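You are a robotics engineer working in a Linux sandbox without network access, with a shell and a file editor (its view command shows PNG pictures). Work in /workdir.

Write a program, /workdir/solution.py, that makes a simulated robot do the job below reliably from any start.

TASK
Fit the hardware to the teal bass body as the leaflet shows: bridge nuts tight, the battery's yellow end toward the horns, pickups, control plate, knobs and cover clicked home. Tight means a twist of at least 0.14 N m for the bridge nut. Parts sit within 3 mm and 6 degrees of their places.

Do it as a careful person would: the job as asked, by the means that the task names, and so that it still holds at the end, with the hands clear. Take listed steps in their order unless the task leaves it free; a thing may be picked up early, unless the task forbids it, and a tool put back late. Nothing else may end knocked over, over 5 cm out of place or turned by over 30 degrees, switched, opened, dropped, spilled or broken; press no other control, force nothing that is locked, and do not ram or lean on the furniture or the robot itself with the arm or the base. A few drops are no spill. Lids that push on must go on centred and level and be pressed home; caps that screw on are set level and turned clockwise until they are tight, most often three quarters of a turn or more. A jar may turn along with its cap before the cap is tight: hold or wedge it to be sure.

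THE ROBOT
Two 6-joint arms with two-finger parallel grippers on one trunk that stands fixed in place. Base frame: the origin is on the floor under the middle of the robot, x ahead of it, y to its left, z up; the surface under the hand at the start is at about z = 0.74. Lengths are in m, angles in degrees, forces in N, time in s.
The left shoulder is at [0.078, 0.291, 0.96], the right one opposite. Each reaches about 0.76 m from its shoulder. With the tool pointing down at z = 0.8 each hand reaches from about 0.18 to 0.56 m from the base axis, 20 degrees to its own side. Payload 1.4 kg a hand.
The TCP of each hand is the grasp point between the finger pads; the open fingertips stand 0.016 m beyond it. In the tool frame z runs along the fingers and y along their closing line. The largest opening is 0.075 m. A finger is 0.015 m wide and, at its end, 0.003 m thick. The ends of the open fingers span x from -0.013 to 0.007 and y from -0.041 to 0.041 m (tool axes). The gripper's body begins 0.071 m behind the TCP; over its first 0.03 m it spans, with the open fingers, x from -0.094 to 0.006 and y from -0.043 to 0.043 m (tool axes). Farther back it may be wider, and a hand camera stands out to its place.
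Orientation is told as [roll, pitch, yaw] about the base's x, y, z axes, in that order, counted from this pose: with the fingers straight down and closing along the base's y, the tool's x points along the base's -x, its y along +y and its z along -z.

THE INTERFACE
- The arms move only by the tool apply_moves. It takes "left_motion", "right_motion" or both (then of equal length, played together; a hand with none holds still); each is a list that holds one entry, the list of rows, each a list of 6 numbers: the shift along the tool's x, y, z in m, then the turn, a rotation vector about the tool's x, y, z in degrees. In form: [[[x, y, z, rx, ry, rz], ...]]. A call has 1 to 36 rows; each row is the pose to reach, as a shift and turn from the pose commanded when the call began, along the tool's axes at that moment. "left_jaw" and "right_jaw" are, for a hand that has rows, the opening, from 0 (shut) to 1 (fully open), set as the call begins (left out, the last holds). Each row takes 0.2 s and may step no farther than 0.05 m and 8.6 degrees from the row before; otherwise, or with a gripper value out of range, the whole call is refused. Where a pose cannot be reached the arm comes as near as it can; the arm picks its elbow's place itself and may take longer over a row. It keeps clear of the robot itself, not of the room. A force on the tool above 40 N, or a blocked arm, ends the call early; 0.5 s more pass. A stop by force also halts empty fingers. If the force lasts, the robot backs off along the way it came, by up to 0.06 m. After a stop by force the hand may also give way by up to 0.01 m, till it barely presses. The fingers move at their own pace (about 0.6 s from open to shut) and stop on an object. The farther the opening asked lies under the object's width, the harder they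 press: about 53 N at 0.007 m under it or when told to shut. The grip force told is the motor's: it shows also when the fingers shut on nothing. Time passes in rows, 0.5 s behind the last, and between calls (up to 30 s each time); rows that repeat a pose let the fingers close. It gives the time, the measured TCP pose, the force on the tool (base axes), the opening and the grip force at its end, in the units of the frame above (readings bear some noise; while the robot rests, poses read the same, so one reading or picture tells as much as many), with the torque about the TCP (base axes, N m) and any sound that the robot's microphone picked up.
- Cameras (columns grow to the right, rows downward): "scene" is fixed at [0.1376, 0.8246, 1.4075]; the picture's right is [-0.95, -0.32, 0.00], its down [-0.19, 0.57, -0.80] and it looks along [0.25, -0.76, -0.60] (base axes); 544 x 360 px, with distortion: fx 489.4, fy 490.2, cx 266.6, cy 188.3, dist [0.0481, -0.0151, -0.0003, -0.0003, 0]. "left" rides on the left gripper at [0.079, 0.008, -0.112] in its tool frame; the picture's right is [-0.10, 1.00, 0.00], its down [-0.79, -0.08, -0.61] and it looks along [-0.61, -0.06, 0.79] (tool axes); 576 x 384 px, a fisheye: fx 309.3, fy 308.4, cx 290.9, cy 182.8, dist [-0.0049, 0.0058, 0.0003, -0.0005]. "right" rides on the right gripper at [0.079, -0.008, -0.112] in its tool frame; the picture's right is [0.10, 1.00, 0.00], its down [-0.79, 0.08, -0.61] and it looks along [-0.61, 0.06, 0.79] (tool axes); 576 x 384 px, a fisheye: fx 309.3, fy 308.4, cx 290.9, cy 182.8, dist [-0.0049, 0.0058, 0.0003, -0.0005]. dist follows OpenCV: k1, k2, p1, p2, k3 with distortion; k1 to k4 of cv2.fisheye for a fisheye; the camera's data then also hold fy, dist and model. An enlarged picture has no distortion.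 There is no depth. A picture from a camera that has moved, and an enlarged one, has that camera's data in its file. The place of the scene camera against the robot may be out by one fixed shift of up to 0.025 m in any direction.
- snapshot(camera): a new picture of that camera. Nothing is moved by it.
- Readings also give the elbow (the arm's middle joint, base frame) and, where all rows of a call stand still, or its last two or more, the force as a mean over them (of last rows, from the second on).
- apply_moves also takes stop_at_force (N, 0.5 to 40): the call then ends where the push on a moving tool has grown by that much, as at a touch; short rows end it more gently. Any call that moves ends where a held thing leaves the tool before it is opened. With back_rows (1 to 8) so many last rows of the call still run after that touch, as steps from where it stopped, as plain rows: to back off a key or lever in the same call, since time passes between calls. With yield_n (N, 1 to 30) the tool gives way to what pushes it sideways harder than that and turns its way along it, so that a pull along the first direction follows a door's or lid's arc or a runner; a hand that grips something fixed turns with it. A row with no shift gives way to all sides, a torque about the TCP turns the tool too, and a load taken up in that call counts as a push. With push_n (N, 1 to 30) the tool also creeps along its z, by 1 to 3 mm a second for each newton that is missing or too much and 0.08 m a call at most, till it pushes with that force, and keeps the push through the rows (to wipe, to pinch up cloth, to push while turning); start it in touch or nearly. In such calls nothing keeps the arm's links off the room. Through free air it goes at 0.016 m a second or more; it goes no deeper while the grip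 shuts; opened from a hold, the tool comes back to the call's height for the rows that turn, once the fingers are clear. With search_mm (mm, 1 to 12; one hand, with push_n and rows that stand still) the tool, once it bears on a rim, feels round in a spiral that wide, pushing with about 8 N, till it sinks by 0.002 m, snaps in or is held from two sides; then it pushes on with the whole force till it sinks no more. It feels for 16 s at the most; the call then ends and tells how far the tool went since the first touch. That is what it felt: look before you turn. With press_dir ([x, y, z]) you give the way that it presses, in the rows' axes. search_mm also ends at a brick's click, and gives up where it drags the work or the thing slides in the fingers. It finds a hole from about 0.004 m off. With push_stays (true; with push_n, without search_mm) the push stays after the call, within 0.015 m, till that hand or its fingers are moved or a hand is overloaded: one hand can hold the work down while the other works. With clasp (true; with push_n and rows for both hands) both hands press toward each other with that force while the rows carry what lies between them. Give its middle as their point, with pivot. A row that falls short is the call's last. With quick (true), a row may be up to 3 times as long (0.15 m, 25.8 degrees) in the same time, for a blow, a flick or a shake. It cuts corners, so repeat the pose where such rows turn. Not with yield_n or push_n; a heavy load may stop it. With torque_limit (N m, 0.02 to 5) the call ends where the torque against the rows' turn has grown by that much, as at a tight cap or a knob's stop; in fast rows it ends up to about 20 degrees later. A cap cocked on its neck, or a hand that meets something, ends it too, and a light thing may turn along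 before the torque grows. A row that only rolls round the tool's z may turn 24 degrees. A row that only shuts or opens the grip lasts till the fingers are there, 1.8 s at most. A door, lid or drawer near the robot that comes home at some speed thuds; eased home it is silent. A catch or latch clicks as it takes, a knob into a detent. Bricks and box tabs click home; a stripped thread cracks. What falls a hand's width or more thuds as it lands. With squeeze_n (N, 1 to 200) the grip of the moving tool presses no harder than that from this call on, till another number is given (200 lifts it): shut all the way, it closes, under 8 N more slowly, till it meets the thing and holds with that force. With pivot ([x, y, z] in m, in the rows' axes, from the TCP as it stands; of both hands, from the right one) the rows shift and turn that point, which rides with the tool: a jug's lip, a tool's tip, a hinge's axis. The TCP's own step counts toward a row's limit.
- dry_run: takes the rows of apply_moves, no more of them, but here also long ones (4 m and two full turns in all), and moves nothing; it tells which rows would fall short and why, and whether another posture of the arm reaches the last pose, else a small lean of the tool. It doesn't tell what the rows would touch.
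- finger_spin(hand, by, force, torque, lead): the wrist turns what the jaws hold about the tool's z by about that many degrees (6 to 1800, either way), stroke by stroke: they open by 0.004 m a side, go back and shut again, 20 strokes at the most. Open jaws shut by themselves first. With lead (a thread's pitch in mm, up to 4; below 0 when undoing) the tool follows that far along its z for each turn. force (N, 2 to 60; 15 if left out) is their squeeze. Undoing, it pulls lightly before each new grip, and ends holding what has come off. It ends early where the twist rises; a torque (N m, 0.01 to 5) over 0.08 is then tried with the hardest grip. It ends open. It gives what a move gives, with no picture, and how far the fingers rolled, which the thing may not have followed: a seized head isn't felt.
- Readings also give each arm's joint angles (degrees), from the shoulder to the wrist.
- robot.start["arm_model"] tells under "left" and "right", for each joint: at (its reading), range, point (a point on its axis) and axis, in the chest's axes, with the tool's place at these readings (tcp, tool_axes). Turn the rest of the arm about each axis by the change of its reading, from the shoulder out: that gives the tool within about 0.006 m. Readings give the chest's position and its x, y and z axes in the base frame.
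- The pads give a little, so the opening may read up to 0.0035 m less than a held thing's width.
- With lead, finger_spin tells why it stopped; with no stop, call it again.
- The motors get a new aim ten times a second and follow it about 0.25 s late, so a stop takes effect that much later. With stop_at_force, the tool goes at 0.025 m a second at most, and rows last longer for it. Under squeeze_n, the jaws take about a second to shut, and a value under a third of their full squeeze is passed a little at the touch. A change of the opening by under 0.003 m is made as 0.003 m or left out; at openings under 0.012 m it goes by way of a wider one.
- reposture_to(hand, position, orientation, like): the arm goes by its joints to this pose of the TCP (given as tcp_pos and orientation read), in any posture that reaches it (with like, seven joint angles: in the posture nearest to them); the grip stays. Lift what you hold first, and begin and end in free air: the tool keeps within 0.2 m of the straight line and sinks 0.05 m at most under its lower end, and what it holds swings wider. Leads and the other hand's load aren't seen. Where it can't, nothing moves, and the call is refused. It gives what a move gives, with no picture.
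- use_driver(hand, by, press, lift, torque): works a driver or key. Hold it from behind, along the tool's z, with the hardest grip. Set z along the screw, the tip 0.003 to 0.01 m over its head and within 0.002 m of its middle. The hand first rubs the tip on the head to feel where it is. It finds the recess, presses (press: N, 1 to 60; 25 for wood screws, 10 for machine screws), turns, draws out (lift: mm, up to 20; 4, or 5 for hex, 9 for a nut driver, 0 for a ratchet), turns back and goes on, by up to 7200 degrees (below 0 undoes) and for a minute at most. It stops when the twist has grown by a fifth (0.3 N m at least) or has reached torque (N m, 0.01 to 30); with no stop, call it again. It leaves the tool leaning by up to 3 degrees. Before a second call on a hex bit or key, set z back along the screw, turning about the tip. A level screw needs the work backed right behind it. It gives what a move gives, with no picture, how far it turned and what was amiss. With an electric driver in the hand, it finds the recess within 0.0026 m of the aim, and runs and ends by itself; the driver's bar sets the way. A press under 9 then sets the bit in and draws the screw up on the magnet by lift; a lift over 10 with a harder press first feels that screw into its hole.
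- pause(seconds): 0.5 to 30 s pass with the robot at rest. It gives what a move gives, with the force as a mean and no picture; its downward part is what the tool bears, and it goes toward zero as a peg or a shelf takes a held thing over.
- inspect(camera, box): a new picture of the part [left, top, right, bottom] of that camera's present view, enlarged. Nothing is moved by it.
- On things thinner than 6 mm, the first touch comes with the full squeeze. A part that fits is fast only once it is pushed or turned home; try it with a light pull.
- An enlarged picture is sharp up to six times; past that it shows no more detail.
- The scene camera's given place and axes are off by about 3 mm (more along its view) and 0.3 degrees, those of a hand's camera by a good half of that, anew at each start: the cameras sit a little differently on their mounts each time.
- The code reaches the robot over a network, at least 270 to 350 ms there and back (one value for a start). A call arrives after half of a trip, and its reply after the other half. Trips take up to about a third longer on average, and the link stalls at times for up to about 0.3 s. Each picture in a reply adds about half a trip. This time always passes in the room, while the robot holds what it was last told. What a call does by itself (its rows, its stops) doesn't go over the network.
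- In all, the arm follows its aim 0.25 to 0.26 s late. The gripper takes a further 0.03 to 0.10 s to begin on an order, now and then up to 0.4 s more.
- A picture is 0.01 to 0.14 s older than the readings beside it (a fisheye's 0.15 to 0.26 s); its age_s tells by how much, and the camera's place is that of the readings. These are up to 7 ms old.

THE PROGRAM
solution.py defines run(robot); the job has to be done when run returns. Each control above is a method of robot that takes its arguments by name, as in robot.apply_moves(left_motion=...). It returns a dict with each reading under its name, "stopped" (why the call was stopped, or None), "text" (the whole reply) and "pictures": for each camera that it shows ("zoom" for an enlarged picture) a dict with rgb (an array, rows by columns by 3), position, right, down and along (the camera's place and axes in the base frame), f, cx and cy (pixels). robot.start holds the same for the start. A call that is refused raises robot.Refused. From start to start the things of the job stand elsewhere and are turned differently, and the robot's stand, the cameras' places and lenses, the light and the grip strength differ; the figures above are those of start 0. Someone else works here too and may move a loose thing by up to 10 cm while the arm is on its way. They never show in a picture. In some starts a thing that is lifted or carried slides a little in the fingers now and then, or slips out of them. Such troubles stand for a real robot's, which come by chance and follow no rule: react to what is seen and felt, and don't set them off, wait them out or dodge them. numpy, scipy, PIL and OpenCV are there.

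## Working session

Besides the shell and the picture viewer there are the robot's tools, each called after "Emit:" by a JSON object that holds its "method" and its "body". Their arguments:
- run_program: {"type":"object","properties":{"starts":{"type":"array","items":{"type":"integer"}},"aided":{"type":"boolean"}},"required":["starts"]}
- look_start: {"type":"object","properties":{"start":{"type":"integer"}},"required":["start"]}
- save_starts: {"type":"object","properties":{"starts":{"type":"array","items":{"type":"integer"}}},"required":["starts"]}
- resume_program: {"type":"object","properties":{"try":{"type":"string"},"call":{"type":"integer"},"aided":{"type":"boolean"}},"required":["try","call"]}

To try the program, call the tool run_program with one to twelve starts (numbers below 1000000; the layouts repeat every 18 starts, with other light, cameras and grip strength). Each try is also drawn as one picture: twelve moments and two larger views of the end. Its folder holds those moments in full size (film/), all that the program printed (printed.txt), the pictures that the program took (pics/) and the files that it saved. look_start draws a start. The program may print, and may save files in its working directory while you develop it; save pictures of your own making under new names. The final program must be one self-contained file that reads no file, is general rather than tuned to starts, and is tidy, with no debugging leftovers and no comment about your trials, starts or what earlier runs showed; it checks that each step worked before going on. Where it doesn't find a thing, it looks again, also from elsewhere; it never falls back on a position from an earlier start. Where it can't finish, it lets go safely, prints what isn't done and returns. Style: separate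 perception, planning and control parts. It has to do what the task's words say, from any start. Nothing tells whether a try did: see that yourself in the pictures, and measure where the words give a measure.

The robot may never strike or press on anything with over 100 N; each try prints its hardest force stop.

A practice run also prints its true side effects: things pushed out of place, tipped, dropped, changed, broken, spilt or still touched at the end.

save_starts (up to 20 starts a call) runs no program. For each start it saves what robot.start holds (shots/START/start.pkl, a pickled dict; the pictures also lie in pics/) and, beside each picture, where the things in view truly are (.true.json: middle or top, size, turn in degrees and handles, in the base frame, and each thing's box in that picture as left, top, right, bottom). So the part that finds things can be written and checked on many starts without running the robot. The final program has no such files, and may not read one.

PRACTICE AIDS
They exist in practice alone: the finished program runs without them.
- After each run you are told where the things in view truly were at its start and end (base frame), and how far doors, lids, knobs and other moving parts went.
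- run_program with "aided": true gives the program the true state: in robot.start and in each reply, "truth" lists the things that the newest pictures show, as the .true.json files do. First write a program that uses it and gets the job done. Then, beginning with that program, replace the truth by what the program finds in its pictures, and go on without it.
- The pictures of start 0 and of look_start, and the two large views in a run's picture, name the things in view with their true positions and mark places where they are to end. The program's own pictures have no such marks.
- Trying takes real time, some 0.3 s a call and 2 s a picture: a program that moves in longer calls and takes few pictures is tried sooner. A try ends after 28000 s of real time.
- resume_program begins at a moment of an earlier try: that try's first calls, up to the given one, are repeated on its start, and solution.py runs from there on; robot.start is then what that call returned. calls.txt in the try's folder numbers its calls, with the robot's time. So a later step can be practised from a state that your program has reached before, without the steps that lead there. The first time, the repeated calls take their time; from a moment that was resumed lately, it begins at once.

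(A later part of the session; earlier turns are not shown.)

```bash
cd /workdir && cat src/00_head.py src/10_geometry.py src/20_arm.py
```

```text
"""Fit the hardware to the teal bass body, in the order of the leaflet.

The file has these parts: geometry, models (arm, hand, body, hardware), perception, planning,
control and the job itself. Lengths are in m and angles in degrees unless a name says otherwise;
the drawings of the models are in mm.
"""
from copy import copy
from dataclasses import dataclass, field
from functools import cache, cached_property
from itertools import product

import cv2
import numpy as np
from scipy.interpolate import CubicSpline
from scipy.optimize import least_squares
from scipy.spatial import ConvexHull
from scipy.spatial.transform import Rotation

MM = 0.001
HANDS = ("left", "right")


class Trouble(Exception):
    """A step did not work out; the message says what was seen or felt."""


# ======================================================================================
# Geometry
# ======================================================================================

X, Y, Z = np.eye(3)


def unit(v):
    v = np.asarray(v, float)
    return v / np.maximum(np.linalg.norm(v, axis=-1, keepdims=True), 1e-12)


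def shift(x, y=None, z=None):
    """A translation, or a stack of them, as 4 x 4 matrices."""
    p = np.asarray(x, float) if y is None else np.stack(np.broadcast_arrays(x, y, z), -1)
    out = np.tile(np.eye(4), p.shape[:-1] + (1, 1))
    out[..., :3, 3] = p
    return out


def turn(axis, degrees=1.0):
    """A rotation by the vector axis * degrees, or a stack of them, as 4 x 4 matrices."""
    v = np.asarray(axis, float) * np.radians(np.asarray(degrees, float))[..., None]
    out = np.tile(np.eye(4), v.shape[:-1] + (1, 1))
    if v.size:
        matrices = Rotation.from_rotvec(v.reshape(-1, 3)).as_matrix()
        out[..., :3, :3] = matrices.reshape(v.shape[:-1] + (3, 3))
    return out


def frame(x, y, z, origin=(0, 0, 0)):
    out = shift(origin)
    out[:3, :3] = np.array([x, y, z], float).T
    return out


def inverse(pose):
    out = np.zeros_like(pose)
    out[..., :3, :3] = np.swapaxes(pose[..., :3, :3], -1, -2)
    out[..., :3, 3] = -(out[..., :3, :3] @ pose[..., :3, 3:])[..., 0]
    out[..., 3, 3] = 1
    return out


def apply(pose, points):
    """Carry points by one pose, or a list of points by each of a stack of poses."""
    points = np.asarray(points, float)
    if pose.ndim == 2:
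        return points @ pose[:3, :3].T + pose[:3, 3]
    return points @ np.swapaxes(pose[..., :3, :3], -1, -2) + pose[..., None, :3, 3]


def spin(pose):
    """The rotation of a pose alone."""
    out = pose.copy()
    out[..., :3, 3] = 0
    return out


def twist(pose):
    """A pose as six numbers: its shift and its rotation vector in degrees."""
    return np.r_[pose[:3, 3], Rotation.from_matrix(pose[:3, :3]).as_rotvec(degrees=True)]


def untwist(numbers):
    return shift(numbers[:3]) @ turn(numbers[3:])


def angle(a, b):
    return np.degrees(np.arccos(np.clip((unit(a) * unit(b)).sum(-1), -1, 1)))


def swing(a, b):
    """The shortest rotation that takes direction a to direction b."""
    axis = np.cross(a, b)
    if np.linalg.norm(axis) < 1e-9:
        axis = np.cross(a, X if abs(unit(a)[0]) < 0.9 else Y)
    return turn(unit(axis), angle(a, b))


def heading(v):
    return np.degrees(np.arctan2(v[..., 1], v[..., 0]))


def level(pose, height):
    """The level pose at that height which is nearest to this one."""
    return shift(*pose[:2, 3], height) @ turn(Z, heading(pose[:3, 0]))


def gap(a, b):
    """Distance and angle between two poses."""
    return (np.linalg.norm(a[:3, 3] - b[:3, 3]), np.linalg.norm(twist(inverse(a) @ b)[3:]))


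DOWN = np.diag([-1.0, 1.0, -1.0, 1.0])


# ======================================================================================
# Models: the arm
# ======================================================================================

class Kinematics:
    """One arm. It truly stands off its readings: in its foot, its joints and its hand."""

    LOW = np.array([-148.0, -88, 2, -88, 2, -118])
    HIGH = np.array([173.0, 118, 175, 88, 178, 118])
    HUB, UPPER, FORE, KINK, WRIST, PALM, CRANK = 0.02, 0.264, 0.245, 0.06, 0.074, 0.1663, 0.044
    # How large its errors may be (mm, degrees): the joints' offsets and sag, foot and hand.
    SPREAD = np.r_[[1.5] * 3, [3.0] * 3, [0.7] * 3, 10, 10, 4, 0.5, 0.5, [1.0] * 3, [0.25] * 3]

    def __init__(self, start, hand):
        self.side = 1 if hand == "left" else -1
        points = np.array(start["arm_model"][hand]["point"])
        self.base = np.array([points[0, 0], points[0, 1], points[1, 2]]) + start["chest position"]
        self.set_errors(np.zeros(len(self.SPREAD)))
        self.ideal = copy(self)

    def set_errors(self, errors):
        self.errors = errors
        self.offset, self.sag, foot, lean, slip, skew = np.split(errors, [6, 9, 12, 14, 17])
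        self.foot = shift(self.base + foot * MM) @ turn(np.r_[lean, 0])
        self.hand = shift(slip * MM) @ turn(skew)

    def links(self, q):
        """Frames of the elbow, the two wrist joints and the tool at these true angles."""
        q, s = np.moveaxis(np.asarray(q, float), -1, 0), self.side
        elbow = (self.foot @ turn(Z, -s * q[0]) @ shift(self.HUB, 0, 0) @ turn(Y, q[1])
                 @ shift(0, 0, self.UPPER) @ turn(Y, q[2]))
        wrist = elbow @ shift(-self.KINK, 0, self.FORE) @ turn(Y, q[3])
        palm = wrist @ shift(0, 0, self.WRIST) @ turn(X, -s * (q[4] - 90))
        tool = palm @ turn(Z, -s * q[5]) @ shift(self.CRANK, 0, self.PALM) @ self.hand
        return elbow, wrist, palm, tool

    def forward(self, q):
        return self.links(q)[-1]

    def solve(self, tool):
        """True angles for these tool poses; not a number where they are out of reach."""
        tool = inverse(self.foot) @ tool @ inverse(self.hand)
        x, z = tool[..., :3, 0], tool[..., :3, 2]
        pivot = tool[..., :3, 3] - self.CRANK * x - self.PALM * z
        azimuth = np.arctan2(pivot[..., 1], pivot[..., 0])
        out = np.stack([np.cos(azimuth), np.sin(azimuth), 0 * azimuth], -1)
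        across = np.cross(Z, out)
        pitch = np.arctan2((z * out).sum(-1), z[..., 2]) % (2 * np.pi)
        a = (pivot * out).sum(-1) - self.HUB - self.WRIST * np.sin(pitch)
        b = pivot[..., 2] - self.WRIST * np.cos(pitch)
        fore = np.hypot(self.FORE, self.KINK)
        cosine = (a * a + b * b - self.UPPER ** 2 - fore ** 2) / (2 * self.UPPER * fore)
        bend = np.arccos(np.where(np.abs(cosine) < 1, cosine, np.nan))
        shoulder = np.arctan2(a, b) - np.arctan2(fore * np.sin(bend),
                                                 self.UPPER + fore * np.cos(bend))
        elbow = bend + np.arctan2(self.KINK, self.FORE)
        yaw = np.arcsin(np.clip((z * across).sum(-1), -1, 1))
        zero = out * np.cos(pitch)[..., None] - Z * np.sin(pitch)[..., None]
        roll = np.arctan2((x * np.cross(z, zero)).sum(-1), (x * zero).sum(-1))
        s = self.side
        return np.degrees(np.stack([-s * azimuth, shoulder, elbow, pitch - shoulder - elbow,
                                    np.pi / 2 + s * yaw, -s * roll], -1))

    def error(self, q):
        """True angles less their readings."""
        q = np.radians(np.asarray(q, float))
        wrist = 0.12 * np.sin(q[..., 1:4].sum(-1))
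        elbow = wrist + 0.48 * np.sin(q[..., 1] + q[..., 2] - np.arctan2(self.KINK, self.FORE))
        shoulder = elbow + 0.85 * np.sin(q[..., 1])
        out = np.zeros(q.shape) + self.offset
        out[..., 1:4] += self.sag * np.stack([shoulder, elbow, wrist], -1)
        return out

    def true_pose(self, read):
        q = self.ideal.solve(read)
        return self.forward(q + self.error(q))

    def read_pose(self, q):
        """What the tool reads at these true angles."""
        return self.ideal.forward(q - self.error(q - self.error(q)))

    def slack(self, q):
        """Degrees left to the nearest joint limit or to a stretched elbow."""
        read = q - self.error(q)
        room = np.minimum(read - self.LOW, self.HIGH - read).min(-1)
        return np.nan_to_num(np.minimum(room, 0.5 * (read[..., 2] - 24)), nan=-90)
```

```bash
cd /workdir && cat src/30_shapes.py src/40_models.py src/44_parts.py
```

```text
# ======================================================================================
# Models: shapes made of convex solids, with the edges that a camera can see of them
# ======================================================================================

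# How the colour changes from a material to what usually lies beside it (red, green, blue).
CONTRAST = {"black": (1, 1, 1), "brass": (-1, -0.4, 1.4), "yellow": (-1, -0.4, 1.4),
            "blue": (1, 0.5, -1.2), "cream": (-1, -1, -0.5), "teal": (1, -0.5, -0.3),
            "spot": (-1, -1, -1), "grey": (1, 0.3, -0.7),
            "chrome": (0, 0, 0), "steel": (0, 0, 0), "any": (0, 0, 0)}


def rounded(length, width, radius=0.0, x=0.0, y=0.0):
    """Corners of a rectangle, counterclockwise, with rounded corners."""
    arc = np.radians(np.linspace(0, 90, 5 if radius else 1))
    points = [np.c_[x + sx * (length / 2 - radius) + radius * np.cos(arc + k * np.pi / 2),
                    y + sy * (width / 2 - radius) + radius * np.sin(arc + k * np.pi / 2)]
              for k, (sx, sy) in enumerate([(1, 1), (-1, 1), (-1, -1), (1, -1)])]
    return np.vstack(points)


def circle(diameter, x=0.0, y=0.0, sides=24):
    t = np.arange(sides) * 2 * np.pi / sides
    radius = diameter / (1 + np.cos(np.pi / sides))
    return np.c_[x + radius * np.cos(t), y + radius * np.sin(t)]


def layers(outline, *heights):
    return np.vstack([np.c_[outline, np.full(len(outline), z)] for z in heights])


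def brick(length, width, low, high, radius=0.0, x=0.0, y=0.0):
    """Core of a box whose edges are all rounded by that radius."""
    outline = rounded(length - 2 * radius, width - 2 * radius, 0, x, y)
    return layers(outline, low + radius, high - radius)


class Solid:
    """The convex hull of some points (mm), grown by a radius."""

    def __init__(self, points, material="any", radius=0.0):
        hull = ConvexHull(np.asarray(points, float) * MM)
        self.material, self.radius = material, radius * MM
        self.corners = hull.points[hull.vertices]
        self.facets = hull.points[hull.simplices]
        self.normals = hull.equations[:, :3]
        self.planes = np.unique(hull.equations.round(7), axis=0) - [0, 0, 0, self.radius]
        self.creases = []
        for i, others in enumerate(hull.neighbors):
            for k, j in enumerate(others):
                if j > i and angle(self.normals[i], self.normals[j]) > 1:
                    a, b = hull.points[np.delete(hull.simplices[i], k)]
                    self.creases.append((a, b, self.normals[i], self.normals[j]))

    def depth(self, points):
        """How far the points lie inside (below zero: about how far outside)."""
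        return -(points @ self.planes[:, :3].T + self.planes[:, 3]).max(-1)

    def hides(self, eye, points, margin=0.0):
        rate = (points - eye) @ self.planes[:, :3].T
        start = self.planes[:, :3] @ eye + self.planes[:, 3] - margin
        when = -start / np.where(np.abs(rate) < 1e-12, 1e-12, rate)
        enter = np.where(rate < 0, when, 0).max(-1)
        return enter < np.where(rate < 0, 1, np.minimum(when, 1)).min(-1)


@dataclass
class Mark:
    """A line drawn on a face (mm), counterclockwise round its material, seen from outside."""
    points: np.ndarray
    material: str = "any"
    weight: float = 1.0
    normal: tuple = (0, 0, 1)
    closed: bool = True
    fillet: float = 0.0


@dataclass
class Edges:
    points: np.ndarray
    along: np.ndarray
    outward: np.ndarray
    weight: np.ndarray
    contrast: np.ndarray

    def __getitem__(self, keep):
        return Edges(*(column[keep] for column in vars(self).values()))


class Shape:
    """Solids and marks, sampled along their edges and over their faces."""

    def __init__(self, solids, marks=(), step=2.0, creases=0.5):
        self.solids, self.step = list(solids), step * MM
        rows = []
        for owner, solid in enumerate(self.solids):
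            for a, b, first, second in solid.creases:
                sharp = creases if angle(first, second) > 50 else 0.0
                rows += self._sample(a, b, first, second, solid.radius, 1.0, sharp, owner,
                                     solid.material)
        for mark in marks:
            points, normal = mark.points * MM, np.array(mark.normal, float)
            count = len(points) - (not mark.closed)
            for a, b in zip(points[:count], np.roll(points, -1, 0)):
                rows += self._sample(a, b, normal, unit(np.cross(b - a, normal)),
                                     mark.fillet * MM, mark.weight, 0.0, -1, mark.material)
        columns = [np.array(column) for column in zip(*rows)]
        point, _, first, second, radius, _, _, owners, _ = columns
        materials = np.array([solid.material for solid in self.solids] + [""])[owners]
        keep = np.ones(len(rows), bool)
        for owner, solid in enumerate(self.solids):
            one, other = (solid.depth(point + a * (radius[:, None] + 0.2 * MM) - b * 0.2 * MM) > 0
                          for a, b in ((first, second), (second, first)))
            buried = np.where(materials == solid.material, one | other, one & other)
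            keep &= ~buried | np.isin(owners, (owner, -1))
        (self.point, self.along, self.first, self.second, self.radius, self.weight, self.sharp,
         self.owner, self.contrast) = (column[keep] for column in columns)
        if self.solids:
            self._sample_faces()

    def _sample(self, a, b, first, second, radius, weight, sharp, owner, material):
        length = np.linalg.norm(b - a)
        count = max(1, round(length / self.step))
        share = weight * length / count / self.step
        return [(a + (b - a) * (k + 0.5) / count, unit(b - a), first, second, radius, share,
                 sharp, owner, unit(CONTRAST[material])) for k in range(count)]

    def _sample_faces(self, count=240):
        facets = np.vstack([solid.facets for solid in self.solids])
        normals = np.vstack([solid.normals for solid in self.solids])
        owners = np.concatenate([[k] * len(s.facets) for k, s in enumerate(self.solids)])
        area = np.linalg.norm(np.cross(facets[:, 1] - facets[:, 0], facets[:, 2] - facets[:, 0]),
                              axis=1)
        pick = np.searchsorted(np.cumsum(area) / area.sum(), (np.arange(count) + 0.5) / count)
        mix = np.random.default_rng(0).dirichlet([1.5] * 3, count)
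        radius = np.array([solid.radius for solid in self.solids])[owners[pick], None]
        points = (facets[pick] * mix[..., None]).sum(1) + radius * normals[pick]
        free = np.max([s.depth(points + 0.2 * MM * normals[pick]) for s in self.solids], 0) < 0
        self.skin, self.skin_normal = points[free], normals[pick][free]
        self.skin_owner = owners[pick][free]
        self.hull = np.vstack([solid.corners + solid.radius * 0.85 * np.sign(
            solid.corners - solid.corners.mean(0)) for solid in self.solids])
        self.reach = np.linalg.norm(self.hull, axis=1).max()

    def depth(self, points):
        return np.max([solid.depth(points) for solid in self.solids], 0)

    def hides(self, eye, points, margin=0.0):
        hidden = np.zeros(len(points), bool)
        for solid in self.solids:
            hidden |= solid.hides(eye, points, margin)
        return hidden

    def _unhidden(self, eye, points, owner):
        seen = np.ones(len(points), bool)
        for k, solid in enumerate(self.solids):
            others = owner != k
            if others.any():
                seen[others] &= ~solid.hides(eye, points[others], -0.15 * MM)
        return seen

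    def edges(self, eye):
        """The outlines, creases and marks that show from this point of the shape's frame."""
        sight = unit(eye - self.point)
        a, b = (self.first * sight).sum(1), (self.second * sight).sum(1)
        mark = self.owner < 0
        rim = np.where(mark, (self.radius > 0) & (a > 0.1) & (b < 0.05), a * b < 0)
        flat = mark & (self.radius == 0) & (a > 0.15)
        crease = ~mark & (a > 0.12) & (b > 0.12) & (self.sharp > 0)
        keep = np.flatnonzero(rim | flat | crease)
        middle = unit(self.first[keep] + self.second[keep])
        side = unit(np.cross(self.along[keep], sight[keep]))
        side *= np.sign((side * middle).sum(1, keepdims=True))
        crease, flat = crease[keep], flat[keep]
        outward = np.where(crease[:, None], middle, side)
        points = self.point[keep] + self.radius[keep, None] * outward
        edges = Edges(points, self.along[keep],
                      np.where(flat[:, None], self.second[keep], outward),
                      self.weight[keep] * np.where(crease, self.sharp[keep], 1.0),
                      self.contrast[keep] * ~crease[:, None])
        return edges[self._unhidden(eye, points, self.owner[keep])]

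    def faces(self, eye):
        """Points of the faces that show from there, and the solid that each lies on."""
        facing = (unit(eye - self.skin) * self.skin_normal).sum(1) > 0.2
        points, owner = self.skin[facing], self.skin_owner[facing]
        seen = self._unhidden(eye, points, owner)
        return points[seen], owner[seen]


# ======================================================================================
# Models: the hand, the bass body and its hardware
# ======================================================================================

TIP = 0.016
OPEN = 0.075

# Sections of a finger (mm): tool z, far and near edge along x, inner and outer face along y.
FINGER_SECTIONS = [(15, -6.9, 7.2, 0.1, 2.35), (-10.6, -25.2, 7.2, 0.1, 6.8),
                   (-27, -41.2, 7.2, 1.5, 13.5), (-43, -70.4, 2.3, 3.1, 23.9),
                   (-62, -95, 7, 3.1, 26)]


def finger_shape(side, sections):
    return Shape([Solid([(x, side * y, z) for z, far, near, inner, outer in pair
                         for x in (far, near) for y in (inner, outer)], "black")
                  for pair in zip(sections, sections[1:])], step=1.5, creases=0)


FINGERS = {side: finger_shape(side, FINGER_SECTIONS) for side in (1, -1)}
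FINGER_ENDS = {side: finger_shape(side, FINGER_SECTIONS[:3]) for side in (1, -1)}
RAILS = Shape([Solid(brick(104, 90, -100, -61, x=-44), "black")], step=50)


def hand_solids(opening):
    """What a hand's own camera sees of it, in the tool's frame."""
    return [(FINGERS[s], shift(0, s * opening / 2, 0)) for s in (1, -1)] + [(RAILS, np.eye(4))]


def spline(points, parts=4):
    points, count = np.array(points, float), len(points)
    run = np.r_[0, np.cumsum(np.linalg.norm(np.diff(points, axis=0), axis=1) ** 0.5)]
    at = np.interp(np.linspace(0, count - 1, parts * (count - 1) + 1), np.arange(count), run)
    return CubicSpline(run, points)(at)


# The body's frame has its origin in the top face and x toward the horns.
BODY_HEIGHT, BODY_FILLET = 0.040, 4.7
BODY_OUTLINE = spline([
    (152.4, 27.7), (146.1, 34.6), (136.7, 42.6), (136.3, 59.2), (149.7, 71.5), (170.5, 80.3),
    (190.5, 87.9), (194.1, 95), (184.1, 103.6), (159.9, 107.3), (125.2, 105.9), (90.5, 99),
    (55.1, 93.9), (19.9, 99.4), (-15.3, 111.2), (-50.3, 123.6), (-89.9, 127), (-124.6, 120.1),
    (-157.6, 97.5), (-181.6, 63.4), (-194, 19.5), (-197.4, -25), (-192.8, -64.2),
    (-175.4, -96.6), (-147.6, -120.7), (-99.8, -132.8), (-60.6, -129.8), (-20.7, -117.9),
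    (19.2, -102.9), (54.9, -96.2), (90.3, -101), (119.9, -103.3), (146.9, -99.1),
    (157.3, -90.4), (150.2, -79.8), (135.6, -68.5), (123.7, -54.6), (128.3, -39.4),
    (141.5, -31.9), (152.4, -30.7)])
NECK_POCKET = np.array([(150, 27.9), (87.5, 27.9), (84.5, 24.9), (84.5, -24.9), (87.5, -27.9),
                        (150, -27.9)])
CAVITIES = [rounded(37.2, 91.2, 3.4, -55.5), rounded(21.2, 91.2, 3.4, 24.5),
            rounded(109.2, 23.2, 4.3, -85.5, -100)]
STUDS, STUD_HEIGHT = [(-135.5, -54), (-135.5, 54)], 20.5
BOX, BOX_HEIGHT = (-75.5, 95), 8

BODY = Shape(
    [Solid(layers(circle(4.8, *stud, 12), 0, STUD_HEIGHT), "chrome") for stud in STUDS]
    + [Solid(brick(56.1, 24.7, 0, BOX_HEIGHT, 0, *BOX), "black")],
    [Mark(layers(cavity, 0), "black") for cavity in CAVITIES]
    + [Mark(layers(BODY_OUTLINE, -BODY_FILLET), "teal", 0.5, closed=False, fillet=BODY_FILLET),
       Mark(layers(NECK_POCKET, 0), weight=0.5, closed=False),
       Mark(layers(rounded(50.5, 19.1, 0, *BOX), BOX_HEIGHT), "black")], step=2.5)
BODY_BLOCK = Shape([Solid(layers(BODY_OUTLINE[::4] * 1.03, -40, 0))], step=50)


# The mat's frame has its origin in the top face, 159 mm behind the front edge, and x toward
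# the leaflet. The platform is the robot's own, in the base frame.
TABLE_TOP, MAT_TOP = 0.74, 0.752
BODY_TOP = MAT_TOP + BODY_HEIGHT
MAT = Shape([Solid(brick(525, 779, -12, 0, x=103.5))], step=6, creases=1)
LEAFLET = Shape([Solid([(x, y, z) for x, z in ((171.4, 0), (325.5, 272.5), (360, 0))
                        for y in (-211, 211)])], step=6, creases=1)
MAT_LINES = Shape(LEAFLET.solids, [Mark(layers(rounded(517, 771, 0, 103.5), 0), "grey")], 6, 1)
SURROUNDINGS = Shape([Solid(brick(700, 500, -12, 70, x=100, y=side * 820)) for side in (1, -1)]
                     + [Solid(brick(500, 2000, -12, 270, x=630))], step=200)
PLATFORM = Shape([Solid(brick(300, 900, 820, 880))]
                 + [Solid(layers(circle(100, 60, y, 12), 880, 1000)) for y in (-300, 300)], step=200)


@dataclass(eq=False)
class Kind:
    """One sort of hardware. Its frame stands at the middle of its underside when it is fitted.

    seats: its places in the body's frame (x, y, z in mm).
    entry: how far above its seat it begins to enter (mm).
    let_go: how far above its seat it is far enough in to be let go (mm).
    grips: the ways to hold it, each a closing line, a width and points between the pads (mm).
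    faces: its directions that can point up when it lies at rest.
    twins: the turns that leave it looking the same.
    """
    name: str
    shape: Shape
    seats: list
    entry: float
    let_go: float
    grips: list
    faces: list
    twins: np.ndarray
    round: bool = False

    @cached_property
    def middle(self):
        return (self.shape.hull.min(0) + self.shape.hull.max(0)) / 2

    def seat(self, number, height=0.0):
        return shift(np.array(self.seats[number], float) * MM + height * Z)


def turns(count):
    return turn(Z, np.arange(count) * 360 / count)


def spots(diameter, xs, ys, height, material, weight):
    return [Mark(layers(circle(diameter, x, y, 12), height), material, weight)
            for x in xs for y in ys]


def underside(diameter, material):
    return Mark(layers(circle(diameter, sides=12)[::-1], 0), material, normal=(0, 0, -1))


def pickup(name, length, material, poles, x):
    shape = Shape([Solid(layers(rounded(length, 90, 3.2), 0, 31.5), material)],
                  spots(6.1, poles, STRINGS, 31.5, "spot" if material == "black" else "any", 0.7),
                  creases=0.5 if material == "black" else 0.2)
    grips = [(X, length, [(0, y, z) for y, z in ((0, 16), (0, 25), (22, 16), (22, 24))]),
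             (Z, 31.5, [(0, y, 15.7) for y in (0, 22)])]
    return Kind(name, shape, [(x, 0, -20)], 20, 6, grips, [Z, -Z, X, Y], turns(2))


STRINGS = (-28.5, -9.5, 9.5, 28.5)
SHAFTS = (-40, 0, 40)

WIDE_PICKUP = pickup("wide pickup", 35.8, "black", (-8, 8), -55.5)
SLIM_PICKUP = pickup("slim pickup", 20, "cream", (0,), 24.5)
BRIDGE = Kind(
    "bridge",
    Shape([Solid(layers(rounded(26, 130, 3.2), 0, 11), "chrome"),
           Solid(layers(rounded(35, 80, 3.2, -17.5), 0, 11), "chrome")],
          spots(7, (0,), (-54, 54), 11, "black", 2) + spots(5.8, (-26,), STRINGS, 11, "black", 2)
          + [Mark(layers(rounded(17, 15.5, 0, 0, y), 11), weight=0.5) for y in STRINGS]),
    [(-135.5, 0, 0)], STUD_HEIGHT, 3, [(X, 48, [(-11, 0, 6.5), (-11, 0, 8)])], [Z], turns(1))
NUT = Kind(
    "bridge nut",
    Shape([Solid(layers(circle(23.7), 4.2, 13.8), "black"),
           Solid(layers(circle(13.8), 0, 4.2), "black")],
          spots(6.6, (0,), (0,), 14, "any", 1.5) + [underside(6.8, "any")], step=1, creases=1),
    [(x, y, 11) for x, y in STUDS], STUD_HEIGHT - 11, 0,
    [(Y, 23.7, [(0, 0, 9)])], [Z, -Z, X, -X], turns(24), round=True)
SADDLE = Kind(
    "saddle",
    Shape([Solid(brick(16, 14.6, 0, 19.2, 1.2), "brass", 1.2),
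           Solid(brick(15.6, 2.4, 18, 20), "brass")], step=1, creases=0.15),
    [(-135.5, y, 5) for y in STRINGS], 6, 0,
    [(X, 16, [(0, 0, 10), (0, 0, 14)]), (Y, 14.6, [(0, 0, 10)]), (Z, 20, [(0, 0, 10)])],
    [Z, X, Y], turns(2))
PLATE = Kind(
    "control plate",
    Shape([Solid(layers(rounded(122, 29.8, 7.7), 19.6, 22.2), "chrome"),
           Solid(layers(rounded(108, 22, 4.5), 0, 19.6), "steel")]
          + [Solid(layers(circle(5.8, x, 0, 12), 22.2, 36.2), "brass") for x in SHAFTS]),
    [(-85.5, -100, -19.6)], 19.6, 8,
    [(Y, 29.8, [(0, 0, 21)]), (X, 45.8, [(20, 0, 30)]), (Z, 22.2, [(20, 0, 11.1)])],
    [Z, unit([0, 19.6, 3.9])], turns(2))
KNOB = Kind(
    "knob",
    Shape([Solid(layers(circle(19), 0, 14.2), "black"),
           Solid(np.vstack([layers(circle(18.9 * np.cos(t)), 14.2 + 4.8 * np.sin(t))
                            for t in np.radians([0, 30, 55, 75])]), "chrome")],
          [underside(8.5, "any")], step=1),
    [(-85.5 + x, -100, 4) for x in SHAFTS], 12.6, 6,
    [(Y, 19, [(0, 0, 8)])], [Z, -Z, X, -X], turns(24), round=True)
BATTERY = Kind(
    "battery",
    Shape([Solid(brick(33.5, 17, 0, 26, 0.7, -7.25), "blue", 0.7),
           Solid(brick(11.8, 17, 0, 26, 0.7, 15.4), "yellow", 0.7)]
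          + [Solid([(x, y, z + dz) for y, dz in circle(7, sides=12) for x in (21.3, 24)], "chrome")
             for z in (6.75, 19.25)], step=1.5),
    [(*BOX, -17)], 25, 12,
    [(Y, 17, [(-1, 0, 13), (-1, 0, 21)]), (X, 45.3, [(-1.35, 0, 13)]), (Z, 26, [(-1, 0, 13)])],
    [Z, Y, -X], np.array([np.eye(4), shift(0, 0, 0.026) @ turn(X, 180)]))
COVER = Kind(
    "battery cover",
    Shape([Solid(brick(63, 31.5, 0, 12), "black")]),
    [(*BOX, 0)], 8, 4, [(Y, 31.5, [(0, 0, z) for z in (3, 6, 9)]), (X, 63, [(0, 0, z) for z in (3, 6, 9)])], [Z, -Z, Y], turns(2))

LEAFLET_ORDER = (WIDE_PICKUP, SLIM_PICKUP, BRIDGE, NUT, SADDLE, PLATE, KNOB, BATTERY, COVER)


@dataclass(eq=False)
class Part:
    """One piece of hardware and its pose in the base frame."""
    kind: Kind
    pose: np.ndarray

    @property
    def centre(self):
        return apply(self.pose, self.kind.middle)

    @property
    def hull(self):
        return apply(self.pose, self.kind.shape.hull)
```

```bash
cd /workdir && cat src/50_views.py src/54_body.py
```

```text
# ======================================================================================
# Perception: pictures, and fitting shapes to their edges
# ======================================================================================

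class View:
    """A picture with its lens, the camera's place and the things known to block its sight."""

    def __init__(self, picture):
        self.rgb = np.asarray(picture["rgb"])
        self.size = np.array(self.rgb.shape[1::-1])
        u, _, v = np.linalg.svd(np.array([picture[k] for k in ("right", "down", "along")], float))
        self.pose = frame(*(u @ v), picture["position"])
        self.focal = np.array([picture["f"], picture.get("fy", picture["f"])], float)
        self.centre = np.array([picture["cx"], picture["cy"]], float)
        self.lens, self.dist = picture.get("model"), np.array(picture.get("dist", []), float)
        self.hand = self.read = self.local = None
        self.blockers = []
        self.white = np.ones(3)
        self.cache = {}

    @property
    def eye(self):
        return self.pose[:3, 3]

    def _pixels(self, local):
        x, y, z, k = local[..., 0], local[..., 1], local[..., 2], self.dist
        if self.lens == "fisheye":
            r = np.hypot(x, y) + 1e-12
            t = np.arctan2(r, z)
            gain = t * np.polyval(np.r_[k[::-1], 1], t * t) / r
            return np.stack([x * gain, y * gain], -1) * self.focal + self.centre
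        x, y = x / np.maximum(z, 1e-4), y / np.maximum(z, 1e-4)
        if self.lens:
            r = np.minimum(x * x + y * y, 1.5)
            gain = 1 + r * (k[0] + r * (k[1] + r * k[4]))
            x, y = (x * gain + 2 * k[2] * x * y + k[3] * (r + 2 * x * x),
                    y * gain + 2 * k[3] * x * y + k[2] * (r + 2 * y * y))
        return np.stack([x, y], -1) * self.focal + self.centre

    def project(self, points):
        return self._pixels((np.asarray(points, float) - self.eye) @ self.pose[:3, :3])

    def rays(self, pixels):
        """Directions (base axes) in which these pixels look."""
        flat = (np.asarray(pixels, float) - self.centre) / self.focal
        guess = flat.copy()
        for _ in range(5):
            r = np.linalg.norm(guess, axis=-1, keepdims=True) + 1e-12
            local = np.concatenate([guess * np.sin(r) / r, np.cos(r)] if self.lens == "fisheye"
                                   else [guess, np.ones_like(r)], -1)
            guess += flat - (self._pixels(local) - self.centre) / self.focal
        return unit(local) @ self.pose[:3, :3].T

    def ground(self, pixels, height):
        """Where these pixels lie on the level at that height."""
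        rays = self.rays(pixels)
        return self.eye + rays * (height - self.eye[2]) / np.minimum(rays[..., 2:], -0.05)

    def scale(self, point):
        """Pixels per metre at that point."""
        local = apply(inverse(self.pose), point)
        depth = np.linalg.norm(local) if self.lens == "fisheye" else max(local[2], 0.02)
        return self.focal[0] / depth

    def shows(self, points, border=3, blockers=()):
        pixels = self.project(points)
        seen = ((pixels > border) & (pixels < self.size - 1 - border)).all(-1)
        mine = [(shape, self.pose @ pose, 1.5 * MM) for shape, pose in self.blockers]
        for shape, pose, margin in mine + list(blockers):
            if seen.any():
                back = inverse(pose)
                seen[seen] = ~shape.hides(apply(back, self.eye), apply(back, points[seen]), margin)
        return seen

    def clear(self):
        """The pixels that the camera's own hand does not cover."""
        if "clear" not in self.cache:
            columns, rows = (np.arange(1.5, n, 4) for n in self.size)
            far = self.eye + self.rays(np.stack(np.meshgrid(columns, rows), -1).reshape(-1, 2))
            mask = self.shows(far, 0).reshape(len(rows), -1).astype(np.uint8)
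            mask = cv2.erode(mask, np.ones((3, 3), np.uint8))
            self.cache["clear"] = cv2.resize(mask, tuple(self.size.tolist())) > 0
        return self.cache["clear"]

    def balance(self, white):
        self.white, self.cache = white, {}

    def smooth(self, octave):
        """The picture in balanced colours, blurred for steps of 2 ** octave pixels."""
        if octave not in self.cache:
            image = self.rgb.astype(np.float32) * (self.white.mean() / self.white).astype("f")
            self.cache[octave] = cv2.GaussianBlur(image, (0, 0), 0.55 * 2 ** octave)
        return self.cache[octave]


def sample(image, pixels):
    flat = np.asarray(pixels, np.float32).reshape(-1, 2)
    count = len(flat)
    flat = np.vstack([flat, np.zeros((256 - count % 256, 2), np.float32)]).reshape(-1, 256, 2)
    values = cv2.remap(image, flat, None, cv2.INTER_LINEAR, borderMode=cv2.BORDER_REPLICATE)
    return values.reshape((-1,) + image.shape[2:])[:count].reshape(
        np.shape(pixels)[:-1] + image.shape[2:])


@dataclass
class Match:
    """Edges of a picture found across the edges of a shape: three for each sample."""
    pixels: np.ndarray
    normal: np.ndarray
    slope: np.ndarray
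    offset: np.ndarray
    strength: np.ndarray
    weight: np.ndarray
    grain: float


def match_edges(view, shape, pose, span, pivot, blockers=()):
    """Search the picture within span (m) of each edge; slope is in pixels per m and radian."""
    edges = shape.edges(apply(inverse(pose), view.eye))
    points = apply(pose, edges.points)
    keep = view.shows(points, 3, blockers)
    if keep.sum() < 4:
        return None
    edges, points = edges[keep], points[keep]
    pixels = view.project(points)
    lens = np.stack([view.project(points + 1e-4 * axis) - pixels for axis in (X, Y, Z)], -1) / 1e-4
    scale = np.median(np.linalg.norm(lens, axis=(1, 2))) / np.sqrt(2)
    along = np.einsum("nij,nj->ni", lens, edges.along @ pose[:3, :3].T)
    length = np.linalg.norm(along, axis=1)
    along = unit(along)
    normal = along[:, ::-1] * [1, -1]
    outward = np.einsum("nij,nj->ni", lens, edges.outward @ pose[:3, :3].T)
    normal *= np.where((normal * outward).sum(1, keepdims=True) < 0, -1, 1)
    push = np.einsum("ni,nij->nj", normal, lens)
    slope = np.c_[push, np.cross(points - pivot, push)]

    reach = max(3.0, span * scale)
    octave = int(np.clip(np.log2(reach / 7), 0, 3))
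    stride = 2 ** octave
    count = int(np.ceil(reach / stride))
    steps = np.arange(-count - 2, count + 3) * stride
    sideways = np.array([-1, 0, 1]) * np.clip(shape.step * scale / 3, 1, 4)
    profile = sample(view.smooth(octave), pixels[:, None, None] + steps[:, None, None]
                     * normal[:, None, None] + sideways[:, None] * along[:, None, None]).mean(2)
    change = (profile[:, 2:] - profile[:, :-2]) / 2
    size = np.linalg.norm(change, axis=2) / np.sqrt(3)
    before, here, after = size[:, :-2], size[:, 1:-1], size[:, 2:]
    floor = 1.0 + 0.022 * profile[:, 2:-2].mean(2)
    strength = here ** 2 / (here ** 2 + floor ** 2) * (0.8 + 0.2 * here / (here + 8 * floor))
    strength *= (here >= before) & (here > after)
    strength *= np.where(np.einsum("nsc,nc->ns", change[:, 1:-1], edges.contrast) < 0, 0.15, 1)
    fine = 0.5 * (before - after) / np.minimum(before - 2 * here + after, -1e-6)
    offset = steps[2:-2] + stride * np.clip(fine, -0.5, 0.5)
    best = np.argsort(-strength * np.exp(-0.5 * (offset / reach) ** 2), 1)[:, :3]
    weight = edges.weight * np.minimum(length / scale, 1)
    return Match(pixels, normal, slope, np.take_along_axis(offset, best, 1),
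                 np.take_along_axis(strength, best, 1), weight,
                 max(0.6 * stride, 0.12 * MM * scale))


@dataclass
class Fit:
    """A fitted pose, the share of its edges that the pictures bear out, and how sure it is."""
    pose: np.ndarray
    support: float = 0.0
    length: float = 0.0
    information: np.ndarray = field(default_factory=lambda: np.zeros((6, 6)))


def doubt(position, rotation, axes=np.eye(4)):
    """Information matrix of a pose known to so many mm and degrees along these axes."""
    sigma = np.r_[np.broadcast_to(position, 3) * MM, np.radians(np.broadcast_to(rotation, 3))]
    both = np.kron(np.eye(2), axes[:3, :3])
    return both @ np.diag(sigma ** -2.0) @ both.T


def fit_shape(shape, guess, views, prior, spans, pivot=None, blockers=(), start=None):
    """Move a shape until its edges lie on those of the pictures, searching so many mm."""
    pivot = guess[:3, 3] if pivot is None else pivot

    def placed(move):
        return shift(pivot + move[:3]) @ turn(np.degrees(move[3:])) @ shift(-pivot) @ guess

    move = np.zeros(6)
    if start is not None:
        change = start @ inverse(guess)
        move = np.r_[apply(change, pivot) - pivot, np.radians(twist(change)[3:])]
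    result = Fit(placed(move))
    for span in spans:
        matches = [match_edges(view, shape, placed(move), span * MM, pivot + move[:3], blockers)
                   for view in views]
        matches = [match for match in matches if match]
        if not matches:
            return Fit(placed(move))
        slope, offset, strength, weight = (np.concatenate([getattr(m, k) for m in matches])
                                           for k in ("slope", "offset", "strength", "weight"))
        grain = np.concatenate([np.full(len(m.weight), m.grain) for m in matches])
        wide = span * MM * np.linalg.norm(slope[:, :3], axis=1)
        step = np.zeros(6)
        for share in (0.6, 0.4, 0.25, 0.15, 0.1):
            sigma = np.maximum(share * wide, 1.3 * grain)[:, None]
            miss = offset - (slope @ step)[:, None]
            odds = strength * np.exp(-0.5 * (miss / sigma) ** 2)
            belief = odds / (odds.sum(1, keepdims=True) + 0.25)
            trust = weight / (1.5 * np.maximum(grain, 0.5 * sigma[:, 0])) ** 2
            information = (slope * (trust * belief.sum(1))[:, None]).T @ slope
            pull = slope.T @ (trust * (belief * miss).sum(1)) - prior @ (move + step)
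            step += np.linalg.solve(information + prior, pull)
        move += step
        miss = (offset - (slope @ step)[:, None]) / (2 * grain[:, None])
        borne = (strength * np.exp(-0.5 * miss ** 2)).max(1)
        result = Fit(placed(move), borne @ weight / weight.sum(), weight.sum() * shape.step,
                     information)
    return result


# ======================================================================================
# Perception: the bass body, and the arms' errors as measured against it
# ======================================================================================

class Grid:
    """Square cells over the workplace; rows run along the base's x."""

    LOW, HIGH = np.array([-0.3, -0.9]), np.array([1.1, 0.9])

    def __init__(self, cell):
        self.cell = cell
        self.shape = tuple(np.round((self.HIGH - self.LOW) / cell).astype(int))

    def place(self, index):
        return self.LOW + (np.asarray(index) + 0.5) * self.cell

    def index(self, points):
        cells = ((points[..., :2] - self.LOW) / self.cell).astype(int)
        return tuple(np.clip(cells[..., k], 0, self.shape[k] - 1) for k in (0, 1))

    def points(self, height):
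        places = self.place(np.stack(np.indices(self.shape), -1))
        return np.concatenate([places, np.full(self.shape + (1,), height)], -1)

    def fill(self, image, outline, value):
        cells = (outline[:, :2] - self.LOW) / self.cell - 0.5
        cv2.fillPoly(image, [np.round(cells[:, ::-1] * 16).astype(np.int32)], value, shift=4)

    def lay_out(self, view, image, height):
        """An image of that view spread over the level at this height; zero where unseen."""
        points = self.points(height)
        ahead = (points - view.eye) @ view.pose[:3, 2] > 0.03
        pixels = np.where(ahead[..., None], view.project(points), -9).astype(np.float32)
        return cv2.remap(image.astype(np.float32), pixels, None, cv2.INTER_LINEAR)


def teal(view):
    red, green, blue = np.moveaxis(view.smooth(0) + 8, -1, 0)
    return (green > 1.15 * red) & (blue > 1.1 * red) & (blue < 1.25 * green) & (green > 40)


def spot_body(views, height):
    """The level pose at which the body's outline and cavities best match the teal in view."""
    grid, half = Grid(0.005), 50
    seen = sum(grid.lay_out(view, view.clear() * (teal(view) - 0.4), height) for view in views)
    best = (0.0, None)
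    for yaw in range(0, 360, 5):
        def cells(outline):
            turned = outline * MM @ turn(Z, yaw)[:2, :2].T / grid.cell + half
            return [np.round(turned[:, ::-1] * 16).astype(np.int32)]
        pattern = np.zeros((2 * half + 1,) * 2, np.float32)
        cv2.polylines(pattern, cells(BODY_OUTLINE), True, -1, 12, shift=4)
        cv2.fillPoly(pattern, cells(BODY_OUTLINE * 1.03), 1, shift=4)
        for hollow in CAVITIES + [NECK_POCKET]:
            cv2.fillPoly(pattern, cells(hollow), -1, shift=4)
        score = cv2.matchTemplate(seen, pattern, cv2.TM_CCORR)
        if score.max() > best[0]:
            x, y = grid.place(np.array(np.unravel_index(score.argmax(), score.shape)) + half)
            best = (score.max(), shift(x, y, height) @ turn(Z, yaw))
    return best[1]


def fit_body(views, guess, position, rotation, blockers=()):
    """Fit the body from a guess that is good to so many mm and degrees."""
    spans = [span for span in (24, 16, 12, 8, 6, 4, 3, 2) if span < 3 * position] + [1.5, 1, 1]
    return fit_shape(BODY, guess, views, doubt(position, rotation), spans, blockers=blockers)


def sight_body(views, guess, position, rotation):
    """The body in these views, from the guess or else by a search; None if it is not there."""
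    def trials():
        if guess is not None:
            yield fit_body(views, guess, position, rotation)
        spot = spot_body(views[:1], BODY_TOP)
        if spot is not None:
            for dx, dy in ((0, 0), (1, 1), (-1, -1), (1, -1), (-1, 1)):
                yield fit_body(views, shift(dx * 0.012, dy * 0.012, 0) @ spot, 20, 4)
    return next((fit for fit in trials() if fit.support > 0.6 and fit.length > 0.35), None)


def guess_mat(body):
    """The mat as it would lie with the body in its middle and the leaflet on the far side."""
    across = body[:3, 1] * np.sign(body[0, 1]) if abs(body[0, 1]) > 0.5 else X
    return shift(body[:3, 3] - BODY_HEIGHT * Z) @ turn(Z, heading(across))


def mat_colour(views, body):
    """The mat's colour in these views, taken all round the body."""
    ring = apply(body, layers(BODY_OUTLINE * 1.2, -BODY_HEIGHT / MM) * MM)
    blockers = [(BODY_BLOCK, body, 0.0)]
    colours = np.vstack([sample(view.rgb, view.project(ring[view.shows(ring, 3, blockers)]))
                         for view in views]).astype(float) + 1
    warmth = colours[:, 0] / colours[:, 2]
    plain = (warmth < np.percentile(warmth, 70)) & (colours[:, 0] > 0.85 * colours[:, 1])
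    return np.median(colours[plain], 0) if plain.any() else np.full(3, 128.0)


def wooden(view):
    """How much each pixel has the table's colour, from -1 for the mat's grey to 1."""
    red, green, blue = np.log(np.moveaxis(view.smooth(0), -1, 0) + 4)
    return np.clip((red - blue - 0.2) / 0.15, -1, 1) * (red > 3.8) * (red > green - 0.08)


def fit_mat(views, body):
    """The level pose at which the mat's rim and the leaflet's sides lie on the pictures."""
    guess, grid, half = guess_mat(body), Grid(0.004), 130
    seen = np.clip(sum(grid.lay_out(view, view.clear() * wooden(view), guess[2, 3])
                       for view in views), -2, 2)
    seen, near = np.pad(seen, half), np.linalg.norm(grid.points(0) - guess[:3, 3] * [1, 1, 0], axis=2)
    best = (-np.inf, guess)
    for yaw in heading(guess[:3, 0]) + np.arange(-10, 10.1, 1.0):
        pattern = np.zeros((2 * half + 1,) * 2, np.float32)
        for grown, value in ((40, 1), (0, -1), (-40, 0)):
            outline = rounded(517 + grown, 771 + grown, 0, 103.5) * MM @ turn(Z, yaw)[:2, :2].T
            cells = np.round((outline[:, ::-1] / grid.cell + half) * 16).astype(np.int32)
            cv2.fillPoly(pattern, [cells], value, shift=4)
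        score = np.where(near < 0.1, cv2.matchTemplate(seen, pattern, cv2.TM_CCORR), -np.inf)
        if score.max() > best[0]:
            x, y = grid.place(np.unravel_index(score.argmax(), score.shape))
            best = (score.max(), shift(x, y, guess[2, 3]) @ turn(Z, yaw))
    return fit_shape(MAT_LINES, best[1], views, doubt((5, 5, 0.1), (0.02, 0.02, 1)),
                     (6, 4, 3, 2, 2), blockers=[(BODY_BLOCK, body, 0.0)])


def fit_mount(views):
    """How a hand's camera truly sits, from views (in the tool's frame) of its own fingers."""
    error = np.eye(4)
    for spans in ((6, 4, 3), (2, 1.5), (1, 0.7), (0.7, 0.5)):
        prior = doubt(2.0, 0.1)
        total, pull = prior.copy(), np.zeros(6)
        for view, opening in views:
            shape = Shape([Solid((solid.corners + [0, side * opening / 2, 0]) / MM, "black")
                           for side in (1, -1) for solid in FINGER_ENDS[side].solids], step=1.5,
                          creases=0)
            fit = fit_shape(shape, np.eye(4), [view], prior, spans, start=error)
            move = twist(fit.pose) * np.repeat([1, np.pi / 180], 3)
            total += fit.information
            pull += (fit.information + prior) @ move
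        error = untwist(np.linalg.solve(total, pull) * np.repeat([1, 180 / np.pi], 3))
    return inverse(error)


WORKING = np.array([28.0, 15, 100, 65, 90, 28])


@dataclass
class Sighting:
    """The body's pose in the tool's frame, how sure that is, and what the joints read then."""
    hand: str
    joints: np.ndarray
    body: np.ndarray
    information: np.ndarray


def calibrate(kinematics, sightings, body):
    """Set both arms' errors so that all sightings agree on one level body.

    Returns the body's pose and each sighting's disagreement, in standard deviations.
    """
    play = np.linalg.inv(doubt(0.4, 0.1))
    whiten = np.array([np.linalg.cholesky(np.linalg.inv(
        4 * np.linalg.inv(s.information + doubt(50, 10)) + play)).T for s in sightings])
    joints, seen = np.array([s.joints for s in sightings]), np.array([s.body for s in sightings])

    def misses(numbers):
        pose = shift(*numbers[:2] * MM, BODY_TOP) @ turn(Z, numbers[2])
        rows, drift = np.zeros((len(sightings), 6)), []
        for hand, errors in zip(HANDS, numbers[3:].reshape(2, -1)):
            arm, mine = kinematics[hand], [s.hand == hand for s in sightings]
            arm.set_errors(errors * arm.SPREAD)
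            q = np.vstack([WORKING, joints[mine]])
            tools = arm.forward(q + arm.error(q))
            drift.append((tools[0] - arm.ideal.forward(WORKING))[:3, 3])
            if any(mine):
                placed = tools[1:] @ seen[mine]
                turned = Rotation.from_matrix(placed[:, :3, :3] @ pose[:3, :3].T).as_rotvec()
                rows[mine] = np.c_[placed[:, :3, 3] - pose[:3, 3], turned]
        return pose, np.einsum("nij,nj->ni", whiten, rows), np.ravel(drift)

    def residuals(numbers):
        _, rows, drift = misses(numbers)
        return np.r_[rows.ravel(), numbers[3:], drift / (5 * MM)]

    first = np.r_[body[:2, 3] / MM, heading(body[:3, 0]),
                  np.concatenate([kinematics[h].errors / Kinematics.SPREAD for h in HANDS])]
    best = least_squares(residuals, first, loss="soft_l1", f_scale=3, ftol=1e-3).x
    pose, rows, _ = misses(best)
    return pose, np.linalg.norm(rows, axis=1)
```

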